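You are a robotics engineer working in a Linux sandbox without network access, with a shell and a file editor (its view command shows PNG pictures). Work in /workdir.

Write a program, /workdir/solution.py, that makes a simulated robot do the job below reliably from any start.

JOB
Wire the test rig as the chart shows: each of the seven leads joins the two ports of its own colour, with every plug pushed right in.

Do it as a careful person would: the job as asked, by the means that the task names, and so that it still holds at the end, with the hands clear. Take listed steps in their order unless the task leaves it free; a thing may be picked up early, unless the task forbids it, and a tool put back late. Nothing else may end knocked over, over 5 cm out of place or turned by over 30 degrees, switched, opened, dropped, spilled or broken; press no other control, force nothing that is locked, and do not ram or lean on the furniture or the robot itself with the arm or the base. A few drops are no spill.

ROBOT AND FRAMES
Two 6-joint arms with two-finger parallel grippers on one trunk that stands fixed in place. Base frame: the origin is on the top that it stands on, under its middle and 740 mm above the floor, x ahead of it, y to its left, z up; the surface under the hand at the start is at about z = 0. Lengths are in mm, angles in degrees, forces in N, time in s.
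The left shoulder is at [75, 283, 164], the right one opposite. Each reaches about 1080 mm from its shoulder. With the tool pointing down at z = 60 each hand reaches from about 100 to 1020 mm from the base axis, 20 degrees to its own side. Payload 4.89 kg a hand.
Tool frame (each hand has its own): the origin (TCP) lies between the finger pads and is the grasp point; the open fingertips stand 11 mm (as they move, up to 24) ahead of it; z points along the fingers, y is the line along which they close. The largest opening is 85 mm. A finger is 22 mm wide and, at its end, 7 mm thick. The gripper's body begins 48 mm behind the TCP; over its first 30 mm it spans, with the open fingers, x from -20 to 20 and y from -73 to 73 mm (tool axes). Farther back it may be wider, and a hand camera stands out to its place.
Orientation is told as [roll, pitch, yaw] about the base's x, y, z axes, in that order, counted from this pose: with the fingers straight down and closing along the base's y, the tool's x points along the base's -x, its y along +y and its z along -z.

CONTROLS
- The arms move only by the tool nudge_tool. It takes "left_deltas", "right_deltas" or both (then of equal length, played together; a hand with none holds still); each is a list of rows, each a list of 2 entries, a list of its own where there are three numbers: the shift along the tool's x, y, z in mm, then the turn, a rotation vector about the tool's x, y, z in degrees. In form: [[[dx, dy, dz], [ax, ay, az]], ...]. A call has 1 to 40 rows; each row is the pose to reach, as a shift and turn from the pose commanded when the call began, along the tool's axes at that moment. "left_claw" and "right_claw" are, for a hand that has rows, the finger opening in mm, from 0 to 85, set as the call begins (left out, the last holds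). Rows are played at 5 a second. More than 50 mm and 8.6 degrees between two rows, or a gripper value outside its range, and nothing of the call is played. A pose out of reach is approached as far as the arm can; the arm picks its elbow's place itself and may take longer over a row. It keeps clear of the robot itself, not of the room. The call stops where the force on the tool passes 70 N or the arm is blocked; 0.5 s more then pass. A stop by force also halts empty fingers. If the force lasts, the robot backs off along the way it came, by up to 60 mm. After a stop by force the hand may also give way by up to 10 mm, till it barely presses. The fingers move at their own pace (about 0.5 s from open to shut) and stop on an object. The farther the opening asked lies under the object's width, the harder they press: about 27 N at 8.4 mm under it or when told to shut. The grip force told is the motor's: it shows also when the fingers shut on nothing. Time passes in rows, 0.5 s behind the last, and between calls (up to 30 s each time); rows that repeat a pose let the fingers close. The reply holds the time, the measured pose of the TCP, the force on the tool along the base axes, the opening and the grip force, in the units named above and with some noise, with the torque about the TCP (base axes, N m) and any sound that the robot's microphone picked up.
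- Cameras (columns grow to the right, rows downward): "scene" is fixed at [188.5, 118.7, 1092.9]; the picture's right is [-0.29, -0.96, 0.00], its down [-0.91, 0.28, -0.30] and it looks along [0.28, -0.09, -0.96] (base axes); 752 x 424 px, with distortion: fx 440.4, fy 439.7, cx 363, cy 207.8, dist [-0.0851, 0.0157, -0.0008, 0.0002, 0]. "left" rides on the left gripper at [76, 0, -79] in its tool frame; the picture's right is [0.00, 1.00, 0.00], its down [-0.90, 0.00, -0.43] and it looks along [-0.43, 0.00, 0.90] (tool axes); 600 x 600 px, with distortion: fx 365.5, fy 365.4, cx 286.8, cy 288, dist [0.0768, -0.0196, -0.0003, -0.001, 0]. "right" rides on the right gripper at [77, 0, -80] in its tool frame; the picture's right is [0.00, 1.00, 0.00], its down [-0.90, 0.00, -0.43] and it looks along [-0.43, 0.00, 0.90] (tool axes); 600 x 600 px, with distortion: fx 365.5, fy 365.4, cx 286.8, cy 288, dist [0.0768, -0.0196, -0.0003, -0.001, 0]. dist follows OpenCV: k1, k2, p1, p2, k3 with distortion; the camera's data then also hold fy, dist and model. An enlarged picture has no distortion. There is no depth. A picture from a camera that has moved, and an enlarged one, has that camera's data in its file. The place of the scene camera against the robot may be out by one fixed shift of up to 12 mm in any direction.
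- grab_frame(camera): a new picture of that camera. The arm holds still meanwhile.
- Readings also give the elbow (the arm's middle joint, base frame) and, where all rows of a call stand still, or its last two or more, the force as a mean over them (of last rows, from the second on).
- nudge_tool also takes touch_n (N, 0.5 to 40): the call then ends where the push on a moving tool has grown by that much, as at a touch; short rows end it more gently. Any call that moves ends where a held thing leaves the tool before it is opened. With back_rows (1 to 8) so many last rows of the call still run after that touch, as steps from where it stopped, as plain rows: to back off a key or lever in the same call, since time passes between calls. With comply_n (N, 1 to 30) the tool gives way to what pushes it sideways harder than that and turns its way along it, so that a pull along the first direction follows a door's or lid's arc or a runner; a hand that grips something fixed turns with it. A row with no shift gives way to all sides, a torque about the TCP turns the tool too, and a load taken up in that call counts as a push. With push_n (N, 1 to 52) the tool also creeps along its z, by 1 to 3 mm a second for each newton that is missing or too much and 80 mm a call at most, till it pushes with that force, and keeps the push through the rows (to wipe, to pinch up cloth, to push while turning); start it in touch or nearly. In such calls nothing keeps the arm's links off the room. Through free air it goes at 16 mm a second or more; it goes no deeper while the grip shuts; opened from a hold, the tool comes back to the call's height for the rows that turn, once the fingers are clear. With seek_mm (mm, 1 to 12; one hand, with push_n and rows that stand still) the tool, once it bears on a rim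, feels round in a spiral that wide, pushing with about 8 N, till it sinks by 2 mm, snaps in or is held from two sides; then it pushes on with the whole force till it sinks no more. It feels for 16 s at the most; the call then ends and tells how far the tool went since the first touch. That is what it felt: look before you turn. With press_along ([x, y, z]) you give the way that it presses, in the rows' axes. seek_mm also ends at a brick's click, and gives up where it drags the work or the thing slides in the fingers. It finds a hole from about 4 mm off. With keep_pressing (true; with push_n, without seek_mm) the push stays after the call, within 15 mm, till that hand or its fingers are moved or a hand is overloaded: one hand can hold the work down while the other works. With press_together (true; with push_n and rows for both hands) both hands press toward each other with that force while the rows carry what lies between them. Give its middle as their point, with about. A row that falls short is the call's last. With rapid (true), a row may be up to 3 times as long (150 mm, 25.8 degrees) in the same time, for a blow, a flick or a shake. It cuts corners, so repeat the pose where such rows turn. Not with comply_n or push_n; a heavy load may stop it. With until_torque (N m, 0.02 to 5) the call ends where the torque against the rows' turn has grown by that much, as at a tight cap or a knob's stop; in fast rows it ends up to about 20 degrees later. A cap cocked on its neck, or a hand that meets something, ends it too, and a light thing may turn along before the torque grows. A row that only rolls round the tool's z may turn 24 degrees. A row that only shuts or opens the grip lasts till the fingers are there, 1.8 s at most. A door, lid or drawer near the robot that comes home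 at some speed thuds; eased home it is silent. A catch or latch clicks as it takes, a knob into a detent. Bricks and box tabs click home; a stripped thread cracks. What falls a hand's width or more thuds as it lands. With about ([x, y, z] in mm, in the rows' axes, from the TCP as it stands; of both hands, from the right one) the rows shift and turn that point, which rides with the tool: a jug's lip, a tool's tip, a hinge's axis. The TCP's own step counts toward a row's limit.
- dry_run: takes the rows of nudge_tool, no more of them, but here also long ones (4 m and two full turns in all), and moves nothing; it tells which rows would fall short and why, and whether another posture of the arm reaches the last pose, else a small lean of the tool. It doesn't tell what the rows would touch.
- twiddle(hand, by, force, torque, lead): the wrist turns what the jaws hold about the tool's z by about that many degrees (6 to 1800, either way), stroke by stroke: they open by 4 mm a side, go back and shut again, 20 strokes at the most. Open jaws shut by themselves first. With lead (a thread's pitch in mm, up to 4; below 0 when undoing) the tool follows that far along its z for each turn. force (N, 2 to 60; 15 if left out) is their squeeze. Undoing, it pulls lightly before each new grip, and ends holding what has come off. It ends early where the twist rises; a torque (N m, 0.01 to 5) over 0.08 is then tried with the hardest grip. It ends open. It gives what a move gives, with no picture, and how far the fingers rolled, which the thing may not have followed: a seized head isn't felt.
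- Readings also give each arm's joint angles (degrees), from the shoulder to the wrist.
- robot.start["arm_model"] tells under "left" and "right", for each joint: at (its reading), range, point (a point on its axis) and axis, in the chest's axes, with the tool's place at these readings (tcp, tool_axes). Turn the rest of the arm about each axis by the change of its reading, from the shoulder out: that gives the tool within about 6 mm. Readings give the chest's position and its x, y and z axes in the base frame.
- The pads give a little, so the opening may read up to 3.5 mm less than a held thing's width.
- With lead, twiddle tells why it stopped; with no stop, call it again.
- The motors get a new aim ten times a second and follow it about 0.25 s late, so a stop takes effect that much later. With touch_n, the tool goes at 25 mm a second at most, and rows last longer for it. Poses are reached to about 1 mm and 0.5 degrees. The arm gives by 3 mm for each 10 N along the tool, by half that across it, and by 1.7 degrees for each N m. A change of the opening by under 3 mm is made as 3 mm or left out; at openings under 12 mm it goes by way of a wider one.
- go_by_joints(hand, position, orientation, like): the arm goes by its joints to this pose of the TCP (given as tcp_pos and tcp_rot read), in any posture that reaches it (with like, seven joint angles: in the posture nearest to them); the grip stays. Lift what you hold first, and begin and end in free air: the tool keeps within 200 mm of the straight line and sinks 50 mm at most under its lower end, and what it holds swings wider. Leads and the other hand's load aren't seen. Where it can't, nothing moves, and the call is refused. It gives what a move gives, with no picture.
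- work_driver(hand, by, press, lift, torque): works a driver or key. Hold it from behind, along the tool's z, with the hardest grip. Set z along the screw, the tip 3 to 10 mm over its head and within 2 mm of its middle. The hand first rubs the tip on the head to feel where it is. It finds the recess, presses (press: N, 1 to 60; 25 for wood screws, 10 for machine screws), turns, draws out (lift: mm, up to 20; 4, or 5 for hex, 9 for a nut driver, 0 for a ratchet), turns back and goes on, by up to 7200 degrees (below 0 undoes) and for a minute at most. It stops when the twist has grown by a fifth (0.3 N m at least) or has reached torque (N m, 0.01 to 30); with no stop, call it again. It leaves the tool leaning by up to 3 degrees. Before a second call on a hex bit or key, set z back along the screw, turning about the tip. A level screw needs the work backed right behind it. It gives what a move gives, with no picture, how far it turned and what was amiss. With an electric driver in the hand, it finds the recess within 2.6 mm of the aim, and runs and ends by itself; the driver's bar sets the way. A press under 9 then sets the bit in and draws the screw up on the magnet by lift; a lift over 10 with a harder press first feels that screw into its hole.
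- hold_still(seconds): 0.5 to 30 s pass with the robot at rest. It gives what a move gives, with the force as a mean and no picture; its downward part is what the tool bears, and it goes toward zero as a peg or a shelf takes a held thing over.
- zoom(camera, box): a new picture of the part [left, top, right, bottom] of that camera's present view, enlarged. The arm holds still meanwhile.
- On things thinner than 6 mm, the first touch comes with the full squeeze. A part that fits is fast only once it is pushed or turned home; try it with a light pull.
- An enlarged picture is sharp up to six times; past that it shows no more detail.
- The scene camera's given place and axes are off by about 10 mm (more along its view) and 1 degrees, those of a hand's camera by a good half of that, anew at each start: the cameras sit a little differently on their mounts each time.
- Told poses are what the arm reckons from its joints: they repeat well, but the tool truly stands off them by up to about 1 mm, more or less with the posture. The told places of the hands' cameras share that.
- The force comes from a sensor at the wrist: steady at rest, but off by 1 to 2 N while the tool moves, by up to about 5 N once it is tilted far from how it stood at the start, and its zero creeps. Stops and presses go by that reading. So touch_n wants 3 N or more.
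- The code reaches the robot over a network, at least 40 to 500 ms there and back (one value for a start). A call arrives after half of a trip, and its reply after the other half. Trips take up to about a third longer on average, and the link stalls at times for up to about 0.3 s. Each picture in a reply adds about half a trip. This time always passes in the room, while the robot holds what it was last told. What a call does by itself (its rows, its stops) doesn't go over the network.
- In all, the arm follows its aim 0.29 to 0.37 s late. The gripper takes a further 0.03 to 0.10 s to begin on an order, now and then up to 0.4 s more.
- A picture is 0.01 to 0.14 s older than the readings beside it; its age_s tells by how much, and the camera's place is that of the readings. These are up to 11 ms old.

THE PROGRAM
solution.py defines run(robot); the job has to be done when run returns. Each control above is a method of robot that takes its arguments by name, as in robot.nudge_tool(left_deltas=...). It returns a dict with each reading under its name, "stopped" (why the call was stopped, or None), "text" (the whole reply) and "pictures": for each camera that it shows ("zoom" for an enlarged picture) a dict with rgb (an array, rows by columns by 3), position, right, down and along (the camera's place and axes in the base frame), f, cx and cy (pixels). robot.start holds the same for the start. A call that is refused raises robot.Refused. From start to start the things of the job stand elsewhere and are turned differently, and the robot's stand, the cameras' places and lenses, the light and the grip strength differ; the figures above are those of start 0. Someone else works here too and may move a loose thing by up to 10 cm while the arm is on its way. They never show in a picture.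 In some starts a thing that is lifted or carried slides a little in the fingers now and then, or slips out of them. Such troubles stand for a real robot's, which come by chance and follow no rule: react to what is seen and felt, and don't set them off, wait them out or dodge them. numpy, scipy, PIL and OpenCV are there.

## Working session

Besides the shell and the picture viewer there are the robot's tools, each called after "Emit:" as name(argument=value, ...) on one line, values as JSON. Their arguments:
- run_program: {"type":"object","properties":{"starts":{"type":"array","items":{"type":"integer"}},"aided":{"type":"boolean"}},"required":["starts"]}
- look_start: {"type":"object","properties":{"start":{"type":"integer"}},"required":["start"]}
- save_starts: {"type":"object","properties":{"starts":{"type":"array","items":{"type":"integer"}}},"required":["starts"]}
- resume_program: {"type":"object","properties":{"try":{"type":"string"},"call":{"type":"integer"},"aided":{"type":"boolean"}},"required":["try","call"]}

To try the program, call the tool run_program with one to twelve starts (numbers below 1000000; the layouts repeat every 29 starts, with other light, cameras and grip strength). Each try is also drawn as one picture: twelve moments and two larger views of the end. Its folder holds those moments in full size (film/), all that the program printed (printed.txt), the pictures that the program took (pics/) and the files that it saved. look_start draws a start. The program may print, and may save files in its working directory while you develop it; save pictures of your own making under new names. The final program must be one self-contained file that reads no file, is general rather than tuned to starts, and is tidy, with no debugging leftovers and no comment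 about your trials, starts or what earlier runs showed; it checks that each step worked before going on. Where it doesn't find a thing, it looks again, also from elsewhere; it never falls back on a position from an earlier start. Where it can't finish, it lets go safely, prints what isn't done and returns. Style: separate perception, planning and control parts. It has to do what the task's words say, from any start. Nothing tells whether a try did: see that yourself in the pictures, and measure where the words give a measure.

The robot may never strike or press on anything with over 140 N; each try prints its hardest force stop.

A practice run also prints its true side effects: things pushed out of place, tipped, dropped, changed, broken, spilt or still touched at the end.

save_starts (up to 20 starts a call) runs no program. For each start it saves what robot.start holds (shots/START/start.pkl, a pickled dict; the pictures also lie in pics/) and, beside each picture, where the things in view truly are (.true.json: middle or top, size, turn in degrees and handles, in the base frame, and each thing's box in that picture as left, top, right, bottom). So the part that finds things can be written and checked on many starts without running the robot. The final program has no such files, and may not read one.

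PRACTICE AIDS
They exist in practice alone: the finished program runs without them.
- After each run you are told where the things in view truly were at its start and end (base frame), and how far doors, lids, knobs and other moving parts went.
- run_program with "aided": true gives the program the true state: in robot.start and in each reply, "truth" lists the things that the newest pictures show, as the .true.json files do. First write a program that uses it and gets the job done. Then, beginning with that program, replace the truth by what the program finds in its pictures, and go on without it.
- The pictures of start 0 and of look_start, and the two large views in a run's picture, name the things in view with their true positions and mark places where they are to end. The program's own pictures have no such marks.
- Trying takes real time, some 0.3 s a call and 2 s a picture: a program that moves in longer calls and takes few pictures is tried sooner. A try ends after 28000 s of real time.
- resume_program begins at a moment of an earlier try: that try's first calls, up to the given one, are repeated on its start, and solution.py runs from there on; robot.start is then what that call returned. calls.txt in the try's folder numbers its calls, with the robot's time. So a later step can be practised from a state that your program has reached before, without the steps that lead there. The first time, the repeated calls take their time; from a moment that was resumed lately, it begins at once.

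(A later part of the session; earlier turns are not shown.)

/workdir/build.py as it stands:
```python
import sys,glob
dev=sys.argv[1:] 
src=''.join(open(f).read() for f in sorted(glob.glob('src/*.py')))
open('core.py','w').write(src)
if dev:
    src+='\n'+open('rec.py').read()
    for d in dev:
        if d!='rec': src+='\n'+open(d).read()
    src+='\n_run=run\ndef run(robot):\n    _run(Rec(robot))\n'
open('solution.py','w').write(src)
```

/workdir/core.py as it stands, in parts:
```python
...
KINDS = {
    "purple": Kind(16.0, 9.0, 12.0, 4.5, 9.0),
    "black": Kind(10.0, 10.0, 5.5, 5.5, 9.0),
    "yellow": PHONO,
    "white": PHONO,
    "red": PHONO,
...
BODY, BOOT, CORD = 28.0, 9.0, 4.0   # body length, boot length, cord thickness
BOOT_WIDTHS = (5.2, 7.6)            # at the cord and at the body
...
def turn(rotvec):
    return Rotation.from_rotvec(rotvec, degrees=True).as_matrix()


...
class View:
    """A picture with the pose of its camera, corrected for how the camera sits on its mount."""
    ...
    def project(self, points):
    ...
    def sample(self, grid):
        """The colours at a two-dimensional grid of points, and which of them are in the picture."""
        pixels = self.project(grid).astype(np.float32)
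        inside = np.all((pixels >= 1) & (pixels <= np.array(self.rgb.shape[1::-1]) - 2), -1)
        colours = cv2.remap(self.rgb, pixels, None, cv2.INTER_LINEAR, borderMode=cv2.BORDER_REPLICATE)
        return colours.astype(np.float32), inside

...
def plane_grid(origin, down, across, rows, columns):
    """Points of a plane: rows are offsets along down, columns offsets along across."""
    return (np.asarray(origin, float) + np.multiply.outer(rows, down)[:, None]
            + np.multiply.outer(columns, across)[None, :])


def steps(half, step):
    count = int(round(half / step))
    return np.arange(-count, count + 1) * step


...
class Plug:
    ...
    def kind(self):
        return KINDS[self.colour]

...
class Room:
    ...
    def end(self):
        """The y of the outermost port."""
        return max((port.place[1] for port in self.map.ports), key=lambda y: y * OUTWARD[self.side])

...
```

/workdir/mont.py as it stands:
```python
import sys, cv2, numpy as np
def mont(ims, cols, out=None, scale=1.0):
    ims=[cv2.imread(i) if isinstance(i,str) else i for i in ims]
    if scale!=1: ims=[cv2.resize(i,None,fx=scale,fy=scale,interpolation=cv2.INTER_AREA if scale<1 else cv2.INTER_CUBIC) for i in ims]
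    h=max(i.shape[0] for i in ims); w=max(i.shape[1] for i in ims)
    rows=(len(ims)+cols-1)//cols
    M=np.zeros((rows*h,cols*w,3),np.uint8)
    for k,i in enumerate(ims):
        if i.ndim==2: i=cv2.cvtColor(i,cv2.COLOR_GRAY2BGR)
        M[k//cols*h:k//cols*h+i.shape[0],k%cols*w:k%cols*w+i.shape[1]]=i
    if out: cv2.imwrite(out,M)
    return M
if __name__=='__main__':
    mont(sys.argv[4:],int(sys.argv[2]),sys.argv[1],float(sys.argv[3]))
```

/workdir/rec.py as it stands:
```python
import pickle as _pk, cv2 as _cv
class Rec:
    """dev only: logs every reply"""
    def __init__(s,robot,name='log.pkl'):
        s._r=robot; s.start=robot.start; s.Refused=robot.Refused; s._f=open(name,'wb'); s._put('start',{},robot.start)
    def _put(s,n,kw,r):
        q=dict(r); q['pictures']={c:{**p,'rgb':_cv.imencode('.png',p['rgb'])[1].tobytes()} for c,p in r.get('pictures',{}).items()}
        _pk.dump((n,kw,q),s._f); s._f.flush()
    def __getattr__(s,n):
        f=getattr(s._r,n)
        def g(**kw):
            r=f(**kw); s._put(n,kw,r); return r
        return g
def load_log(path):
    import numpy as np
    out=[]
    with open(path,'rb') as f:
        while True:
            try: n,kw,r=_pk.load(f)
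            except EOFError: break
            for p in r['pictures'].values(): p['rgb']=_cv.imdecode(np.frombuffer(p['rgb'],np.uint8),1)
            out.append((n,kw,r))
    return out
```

View /workdir/v/a.png

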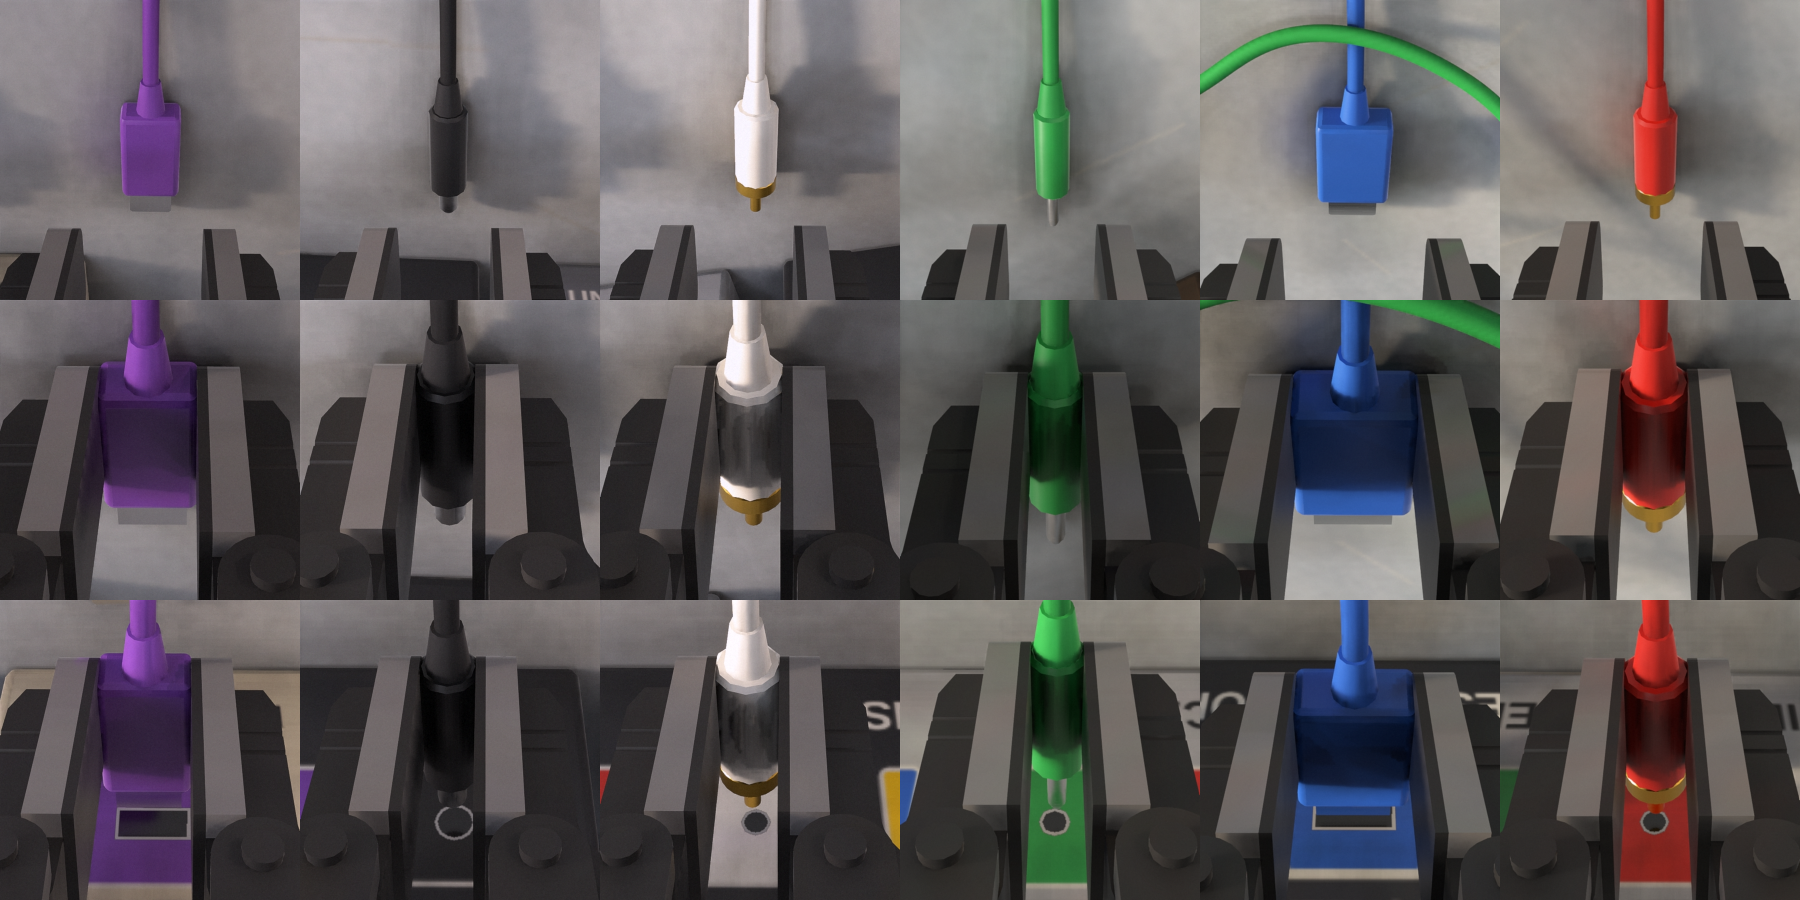

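```bash
cd /workdir && cat > src/35_fit.py <<'E'
# =============================================================================
# Perception: a plug from close by
# =============================================================================

def plug_parts(kind):
    """Cord, boot, body, collar and pin in the plug's own frame, each as sections from the rear on."""
    def section(x, width, height, flat=False):
        angles = np.radians(np.arange(0, 360, 15) + 7.5)
        y, z = np.cos(angles), np.sin(angles)
        if flat:
            return np.column_stack([np.full(24, x), np.sign(y) * (width / 2 - 0.7) + 0.7 * y,
                                    np.sign(z) * (height / 2 - 0.7) + 0.7 * z])
        return np.column_stack([np.full(24, x), y * width / 2, z * height / 2])

    rear = -BODY - BOOT
    body = [section(x, kind.width - inset, kind.height - inset, kind.flat)
            for x, inset in ((-BODY, 0.7), (-BODY + 0.7, 0.0), (-kind.collar - 0.7, 0.0), (-kind.collar, 1.2))]
    collar = [section(x, kind.width - 0.8, kind.height - 0.8) for x in (-kind.collar, 0.0)]
    return ([[section(x, CORD, CORD) for x in (rear - 25.0, rear)],
             [section(x, size, size) for x, size in zip((rear, -BODY), BOOT_WIDTHS)], body]
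            + [collar] * bool(kind.collar)
            + [[section(x, kind.pin_width, kind.pin_height, kind.flat) for x in (0.0, kind.pin_length)]])


def plug_edges(view, kind, front, axes):
    """Points on the plug's edges as seen from behind, in its own frame, with their normals in the picture."""
    points, normals, nearer = [], [], []
    for sections in plug_parts(kind):
        for corners in (sections[0], np.vstack(sections)):
            pixels = view.project(front + corners @ axes.T).astype(np.float32)
            order = cv2.convexHull(pixels, returnPoints=False)[:, 0]
            ends = np.r_[order, order[0]]
            lengths = np.linalg.norm(np.diff(corners[ends], axis=0), axis=1)
            tangents = np.diff(pixels[ends], axis=0)
            tangents /= np.linalg.norm(tangents, axis=1, keepdims=True) + 1e-9
            run = np.r_[0.0, np.cumsum(np.minimum(lengths, 12.0))]
            for distance in np.arange(0.2, run[-1], 0.6) if nearer else []:
                k = np.searchsorted(run, distance) - 1
                share = (distance - run[k]) / (run[k + 1] - run[k])
                pixel = (1 - share) * pixels[ends[k]] + share * pixels[ends[k + 1]]
                if all(cv2.pointPolygonTest(hull, tuple(map(float, pixel)), True) < -2 for hull in nearer):
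                    points.append((1 - share) * corners[ends[k]] + share * corners[ends[k + 1]])
                    normals.append([tangents[k, 1], -tangents[k, 0]])
        nearer.append(pixels[order])
    return np.array(points), np.array(normals)


def nudged(front, axes, change):
    """A plug's pose after a shift along its axes, then a pitch and a yaw about its body's middle."""
    turned = axes @ turn([0.0, *change[3:]])
    return front + axes @ change[:3] + (turned - axes)[:, 0] * BODY / 2, turned


def fit_plug(view, kind, front, axes, spread):
    """The pose near the given one that lays the plug's edges onto the picture's, and how well it does."""
    image = cv2.GaussianBlur(np.log(view.rgb.astype(np.float32) + 20.0), (0, 0), 1.5)
    slopes = [cv2.Sobel(image, -1, *order) / 8 for order in ((1, 0), (0, 1))]
    scale = view.focal[0] / np.linalg.norm(front - view.place)
    offsets = steps(10.0, 0.05)
    random = np.random.default_rng(0)
    spread, total = np.array(spread, float), np.zeros(5)
    for narrowing in (1.0, 0.25):
        points, normals = plug_edges(view, kind, *nudged(front, axes, total))

        def pixels_after(change):
            place, turned = nudged(front, axes, total + change)
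            return view.project(place + points @ turned.T)

        pixels = pixels_after(np.zeros(5))
        rates = np.array([np.sum((pixels_after(unit) - pixels) * normals, 1) for unit in np.eye(5)]) / scale
        lines = (pixels[:, None] + scale * offsets[None, :, None] * normals[:, None]).astype(np.float32)
        along_x, along_y = (cv2.remap(slope, lines, None, cv2.INTER_LINEAR) for slope in slopes)
        edges = np.linalg.norm(along_x * normals[:, None, :1] + along_y * normals[:, None, 1:], axis=2) * scale
        edges = edges / (edges + 0.5)
        best, reach = np.zeros(5), spread * narrowing
        for blur, count in ((8, 6000), (5, 2000), (3, 1000), (2, 1000), (1, 1000), (1, 1000)):
            smooth = ndimage.gaussian_filter1d(edges, max(blur * narrowing, 1.0), axis=1)
            changes = best + reach * random.standard_normal((count, 5))
            cells = np.clip(np.rint(changes @ rates / 0.05).astype(int) + len(offsets) // 2, 0, len(offsets) - 1)
            fits = smooth[np.arange(len(points)), cells].mean(1)
            scores = fits - 0.004 * np.sum(((total + changes) / spread) ** 2, 1)
            best, quality = changes[scores.argmax()], fits[scores.argmax()]
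            reach = np.minimum(reach, [1.0, 1.0, 1.0, 3.0, 3.0]) / 2
        total = total + best
    return (*nudged(front, axes, total), float(quality))


def fit_lying_plug(view, kind, front, axes, spread, table_z):
    """As fit_plug, for a plug whose body rests on the table with its lower end."""
    for narrowing in (1.0, 0.3):
        front, axes, quality = fit_plug(view, kind, front, axes, np.multiply(spread, narrowing))
        ray = front - view.place
        lowest = min(front[2], front[2] - BODY * axes[2, 0]) - kind.height / 2
        front = front + ray * (table_z - lowest) / ray[2]
    return front, axes, quality


E
python3 build.py rec; cat > t7.py <<'E'
import sys,pickle,time
from core import *
from mont import mont
np.set_printoptions(precision=1,suppress=True,linewidth=200)
def mk(d):
    v=View.__new__(View); v.__dict__.update(d); return v
def overlay(v,kind,f,a):
    im=np.ascontiguousarray(v.rgb[...,::-1]); im=(255*(im/255.)**0.7).astype(np.uint8)
    P,_=plug_edges(v,kind,f,a)
    for p in v.project(f+P@a.T): cv2.circle(im,tuple(np.round(p*4).astype(int)),3,(255,255,0),-1,shift=2)
    return im
ang=lambda a:(np.degrees(np.arcsin(a[2,0])),np.degrees(np.arctan2(a[1,0],a[0,0])))
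if __name__=='__main__':
  ims={}
  for run in sys.argv[1:]:
    N=pickle.load(open(run+'/notes.pkl','rb'))
    for i,n in enumerate(N[:13]):
        c,f0,yaw=n['plug']; k=KINDS[c]; t=time.time()
        v=mk(n['close'][0]); f1,a1,q1=fit_lying_plug(v,k,f0,turn([0,0,yaw]),(2,2,0.05,2,4),0.0); I=[overlay(v,k,f1,a1)]
        v=mk(n['shut'][0]); P,A=n['shut'][1]; l=A.T@(f1-P); l[1]=0; ty=np.degrees(np.arctan2(-A[1,0],-A[0,0]))
        a=turn([0,0,ty-ang(a1)[1]])@a1
        f2,a2,q2=fit_lying_plug(v,k,P+A@l,a,(1.5,1,0.05,2,1),0.0); I.append(overlay(v,k,f2,a2))
        l2=A.T@(f2-P); r2=A.T@a2
        v=mk(n['port'][0]); P,A=n['port'][1]
        f3,a3,q3=fit_plug(v,k,P+A@l2,A@r2,(2,0.7,0.05,3,1)); I.append(overlay(v,k,f3,a3))
        print(i,c[:3],'close',f1-f0,np.array(ang(a1))-[0,yaw],'%.2f'%q1,'shut',a2.T@(n['shut'][1][1]@(l2-l)),np.array(ang(a2))-[0,ty],'%.2f'%q2,'port',a3.T@(f3-P-A@l2),np.array(ang(a3))-ang(A@r2),'%.2f'%q3,'tip',f3+a3[:,0]*k.pin_length-n['port'][0 if 0 else slice(None)] if 0 else '','%.1fs'%(time.time()-t))
        ims.setdefault(c,I)
  mont([ims[c][j][60:540,150:450] for j in range(3) for c in ('purple','black','white','green','blue','red')],6,'v/a.png',0.9)
E
python3 t7.py runs/012_start0 runs/012_start18
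```

```text
0 pur close [-1.3 -0.3  0. ] [-1.9 -1. ] 0.49 shut [ 0.5 -0.4  0. ] [-2.2 -0.2] 0.47 port [ 0.2 -0.5 -0. ] [-0.2  0.3] 0.46 tip  0.7s
1 bla close [-1.3 -1.3  0. ] [-0.6 -1.4] 0.57 shut [ 0.4 -0.6  0.2] [0.4 0.1] 0.54 port [-0.5  0.1 -0. ] [ 0.  -0.2] 0.55 tip  0.5s
2 bla close [-1.   0.3  0. ] [-0.3  0.7] 0.59 shut [ 0.3 -0.8  0.2] [ 0.4 -0. ] 0.53 port [0.1 0.2 0. ] [ 0.2 -0.2] 0.56 tip  0.5s
3 whi close [-0.9  1.5  0.3] [ 0.7 -1.4] 0.56 shut [-0.1 -0.7  0.2] [ 1.2 -0.1] 0.52 port [0.3 0.  0.1] [0.3 0.1] 0.52 tip  0.6s
4 whi close [-0.5 -0.2  0.5] [1.1 0.6] 0.55 shut [-0.2 -0.2 -0.1] [1.  0.3] 0.52 port [ 0.6 -0.4 -0.6] [-2.3 -0.2] 0.49 tip  0.6s
5 gre close [0.4 0.1 0.2] [0.4 0.5] 0.51 shut [0.4 0.  0.2] [1.  0.1] 0.58 port [0.5 0.2 0. ] [ 0.1 -0.2] 0.64 tip  0.5s
6 pur close [-1.   0.1  0. ] [-1.9  0.6] 0.47 shut [1.5 0.1 0. ] [-0.3  0.8] 0.24 port [-0.5  0.6  0. ] [0.  0.8] 0.18 tip  0.7s
7 yel close [-0.8  1.2  0.7] [1.4 0.8] 0.63 shut [-0.2 -0.2  0.4] [2.1 0.3] 0.56 port [ 0.6 -0.7 -0.7] [-3.  -0.4] 0.57 tip  0.9s
8 gre close [-0.1  0.1  0.3] [ 0.6 -0.5] 0.49 shut [0.3 0.4 0.3] [1.2 0.5] 0.51 port [0.4 0.  0. ] [ 0.1 -0.4] 0.62 tip  0.7s
9 blu close [ 0.6 -0.3  0. ] [-2.4 -1.2] 0.55 shut [0.6 0.3 0. ] [-1.8 -0.3] 0.56 port [1.8 0.1 0.9] [4.5 0. ] 0.57 tip  0.9s
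10 blu close [0.9 1.3 0. ] [-1.  -0.9] 0.42 shut [0.5 0.1 0. ] [-0.9  0.5] 0.48 port [1.6 0.1 1.3] [ 5.8 -0.2] 0.59 tip  1.0s
11 red close [0.9 1.1 0.8] [ 1.5 -0. ] 0.57 shut [0.1 0.3 0.2] [2.1 0.2] 0.60 port [-0.3 -0.2 -0.2] [-0.7  0.2] 0.58 tip  0.9s
12 yel close [-0.3  1.1  0. ] [-1.3 -0. ] 0.56 shut [-0.1 -0.2 -0. ] [-1.4  0.3] 0.49 port [-0.  -0.2  0. ] [0.1 0.4] 0.54 tip  0.8s
0 gre close [0.7 0.6 0. ] [-0.1  0.6] 0.49 shut [-0.3 -0.2  0.5] [1.  0.4] 0.61 port [0.1 0.1 0. ] [ 0.  -0.2] 0.61 tip  0.6s
1 whi close [-0.1  0.9  0. ] [-1.5 -0.2] 0.56 shut [-0.2 -1.  -0. ] [-1.2  0.5] 0.55 port [ 0.7 -0.5  0.1] [ 0.3 -0.2] 0.55 tip  0.7s
2 whi close [-0.8 -1.2  0. ] [-1.1  0. ] 0.57 shut [ 0.3 -1.1  0. ] [-1.5  0.4] 0.55 port [ 0.  -0.2  0.1] [ 0.2 -0.3] 0.52 tip  0.9s
3 blu close [ 1.  -0.9  0. ] [-0.2 -1.1] 0.48 shut [-0.2 -0.2 -0. ] [-0.6  0.1] 0.50 port [1.3 0.1 1.1] [4.9 0.1] 0.54 tip  1.0s
4 pur close [-0.9 -0.7  0. ] [-2.  -0.9] 0.47 shut [-0.1 -1.2 -0. ] [-3.7  0.3] 0.47 port [-0.7  0.3  0.1] [ 0.6 -0.1] 0.46 tip  1.0s
5 red close [0.1 0.1 1. ] [1.9 0.4] 0.58 shut [ 0.1 -0.3 -0.3] [1.4 0. ] 0.58 port [ 0.2 -0.1 -0.6] [-2.5  0. ] 0.58 tip  0.9s
6 bla close [-0.3 -0.9  0.1] [ 0.3 -0.6] 0.56 shut [ 0.2 -1.2  0.2] [0.6 0.3] 0.57 port [-0.1 -0.1  0. ] [ 0.1 -0.2] 0.60 tip  0.8s
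7 bla close [-0.  -0.7  0.2] [0.4 0.1] 0.54 shut [ 0.2 -1.4 -0.2] [ 0.  -0.6] 0.58 port [0.5 0.2 0.1] [0.4 0.3] 0.63 tip  0.8s
8 yel close [-0.6 -0.6  0.7] [ 1.4 -0.1] 0.59 shut [-0.2 -1.2 -0.7] [-1.6  0.1] 0.60 port [0.1 0.2 0. ] [0.2 0. ] 0.62 tip  0.9s
9 blu close [0.7 0.2 0. ] [-0.3 -0.2] 0.49 shut [-0.2  0.3 -0. ] [-0.7  0.3] 0.49 port [-0.2 -0.2 -0.3] [-1.1  0.1] 0.50 tip  1.0s
10 pur close [-0.9  0.6  0. ] [-2.4  0.6] 0.50 shut [-0.  -1.2 -0. ] [-4.1  0.2] 0.46 port [-0.  -0.1 -0.1] [-0.3 -0.3] 0.42 tip  1.0s
11 red close [0.5 0.4 0.8] [1.7 0.5] 0.58 shut [ 0.4 -0.2 -0.1] [1.6 0. ] 0.57 port [-0.   0.  -0.6] [-2.4 -0.3] 0.56 tip  0.9s
12 gre close [ 0.5 -0.6  0. ] [-2.4 -0.5] 0.49 shut [ 0.5 -0.5  0. ] [-1.9 -0.5] 0.58 port [-0.2  0.2 -0.1] [-0.1  0.1] 0.61 tip  0.7s
```

View /workdir/v/a.png

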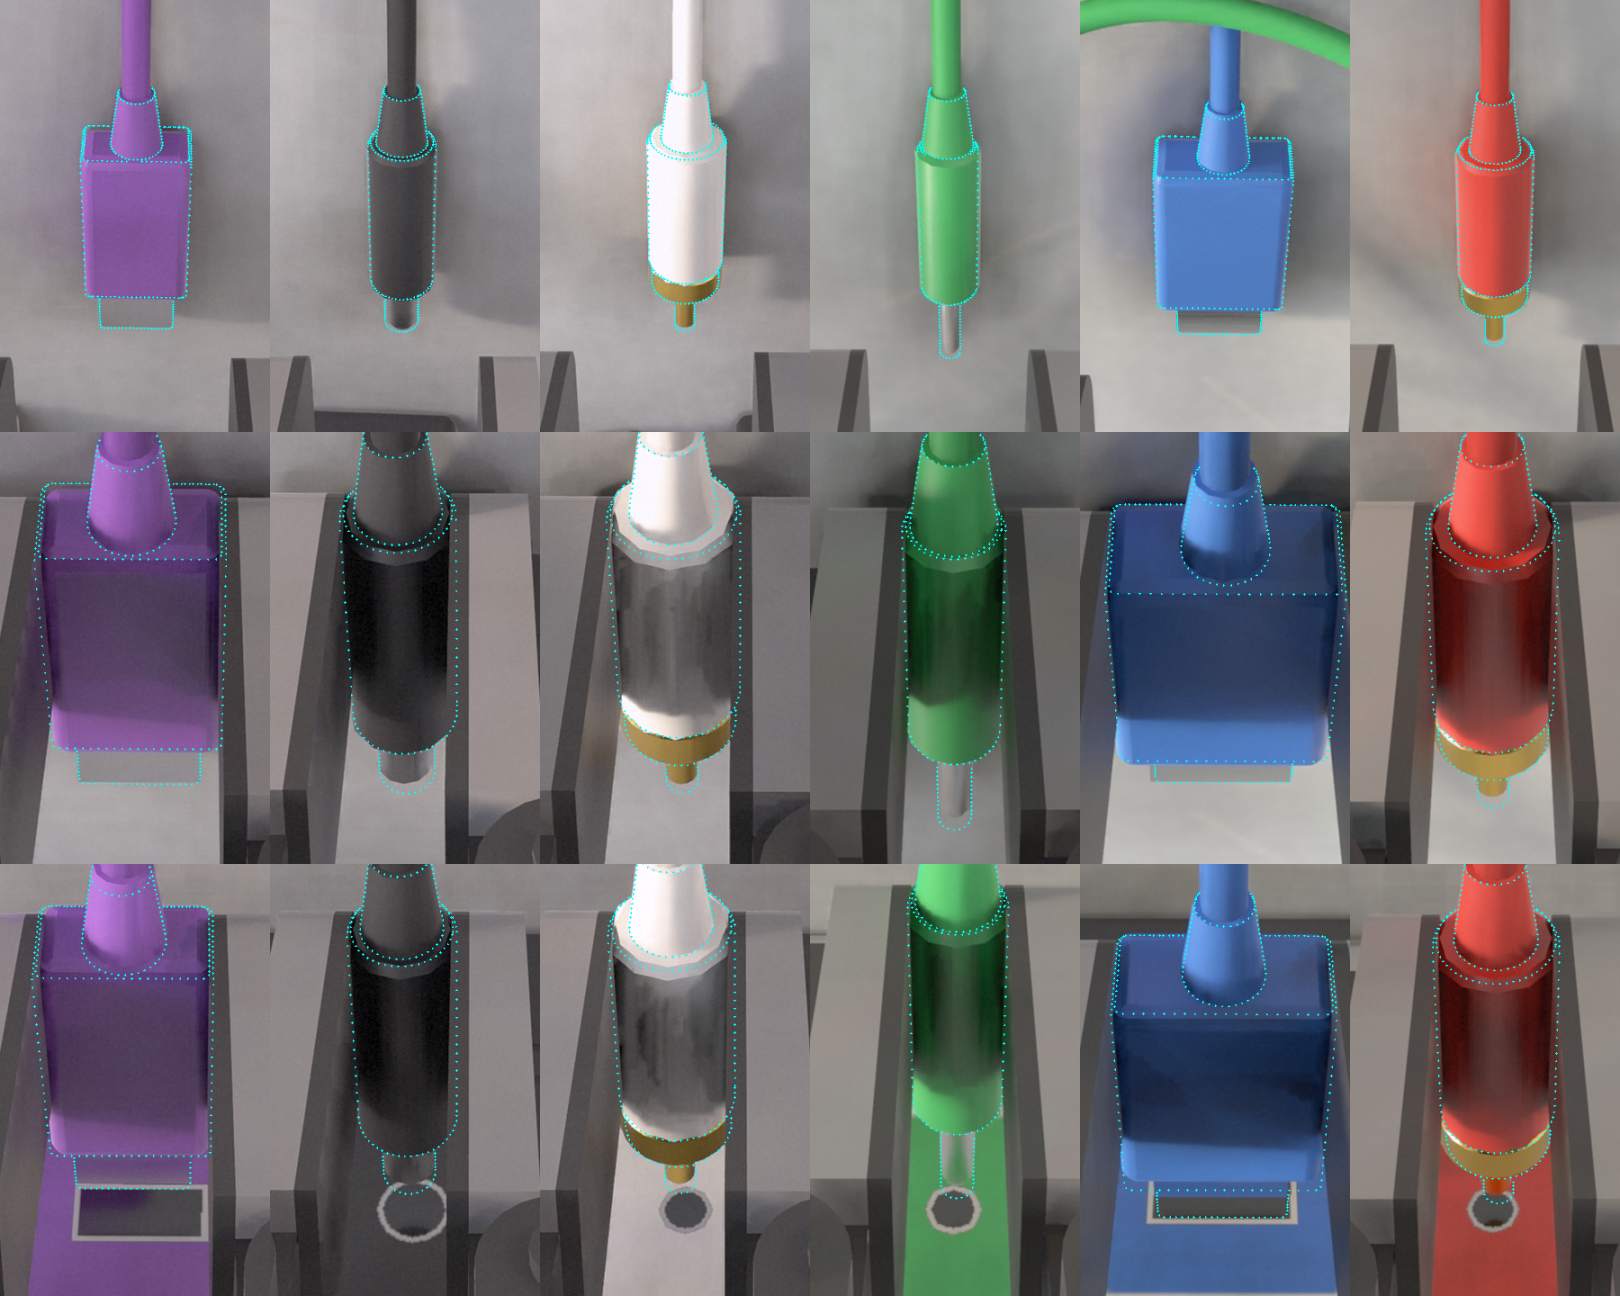

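```bash
cd /workdir && cat > t8.py <<'E'
from t7 import *
N=pickle.load(open('runs/012_start18/notes.pkl','rb'))
ims=[]
for i in (4,6,5,0,3):
    n=N[i]; c,f0,yaw=n['plug']; k=KINDS[c]
    v=mk(n['close'][0]); f,a,q=fit_plug(v,k,f0,turn([0,0,yaw]),(2,2,0.01,0.01,4))
    g=plane_grid(f,-a[:,0],-a[:,1],np.arange(-20,42,1/14),steps(12,1/14))
    im,_=v.sample(g); im=np.ascontiguousarray((255*(im[...,::-1]/255)**0.6).astype(np.uint8))
    for x in range(-40,20,5):
        r=int((20-x)*14); cv2.line(im,(0,r),(14,r),(255,255,0),1); cv2.putText(im,str(x),(16,r+4),0,0.4,(255,255,0),1)
    for y in range(-10,11,2): cv2.line(im,(168+14*y,0),(168+14*y,12),(255,255,0),1)
    r=f+a[:,0]*-14-v.place; print(c,np.degrees(np.arctan2(-r[2],np.hypot(*r[:2]))))
    ims.append(im)
mont(ims,5,'v/a.png')
E
python3 t8.py
```

```text
purple 52.72300605204641
black 52.98642816979043
red 50.554028912147714
green 50.989397871971576
blue 46.707779891097246
```

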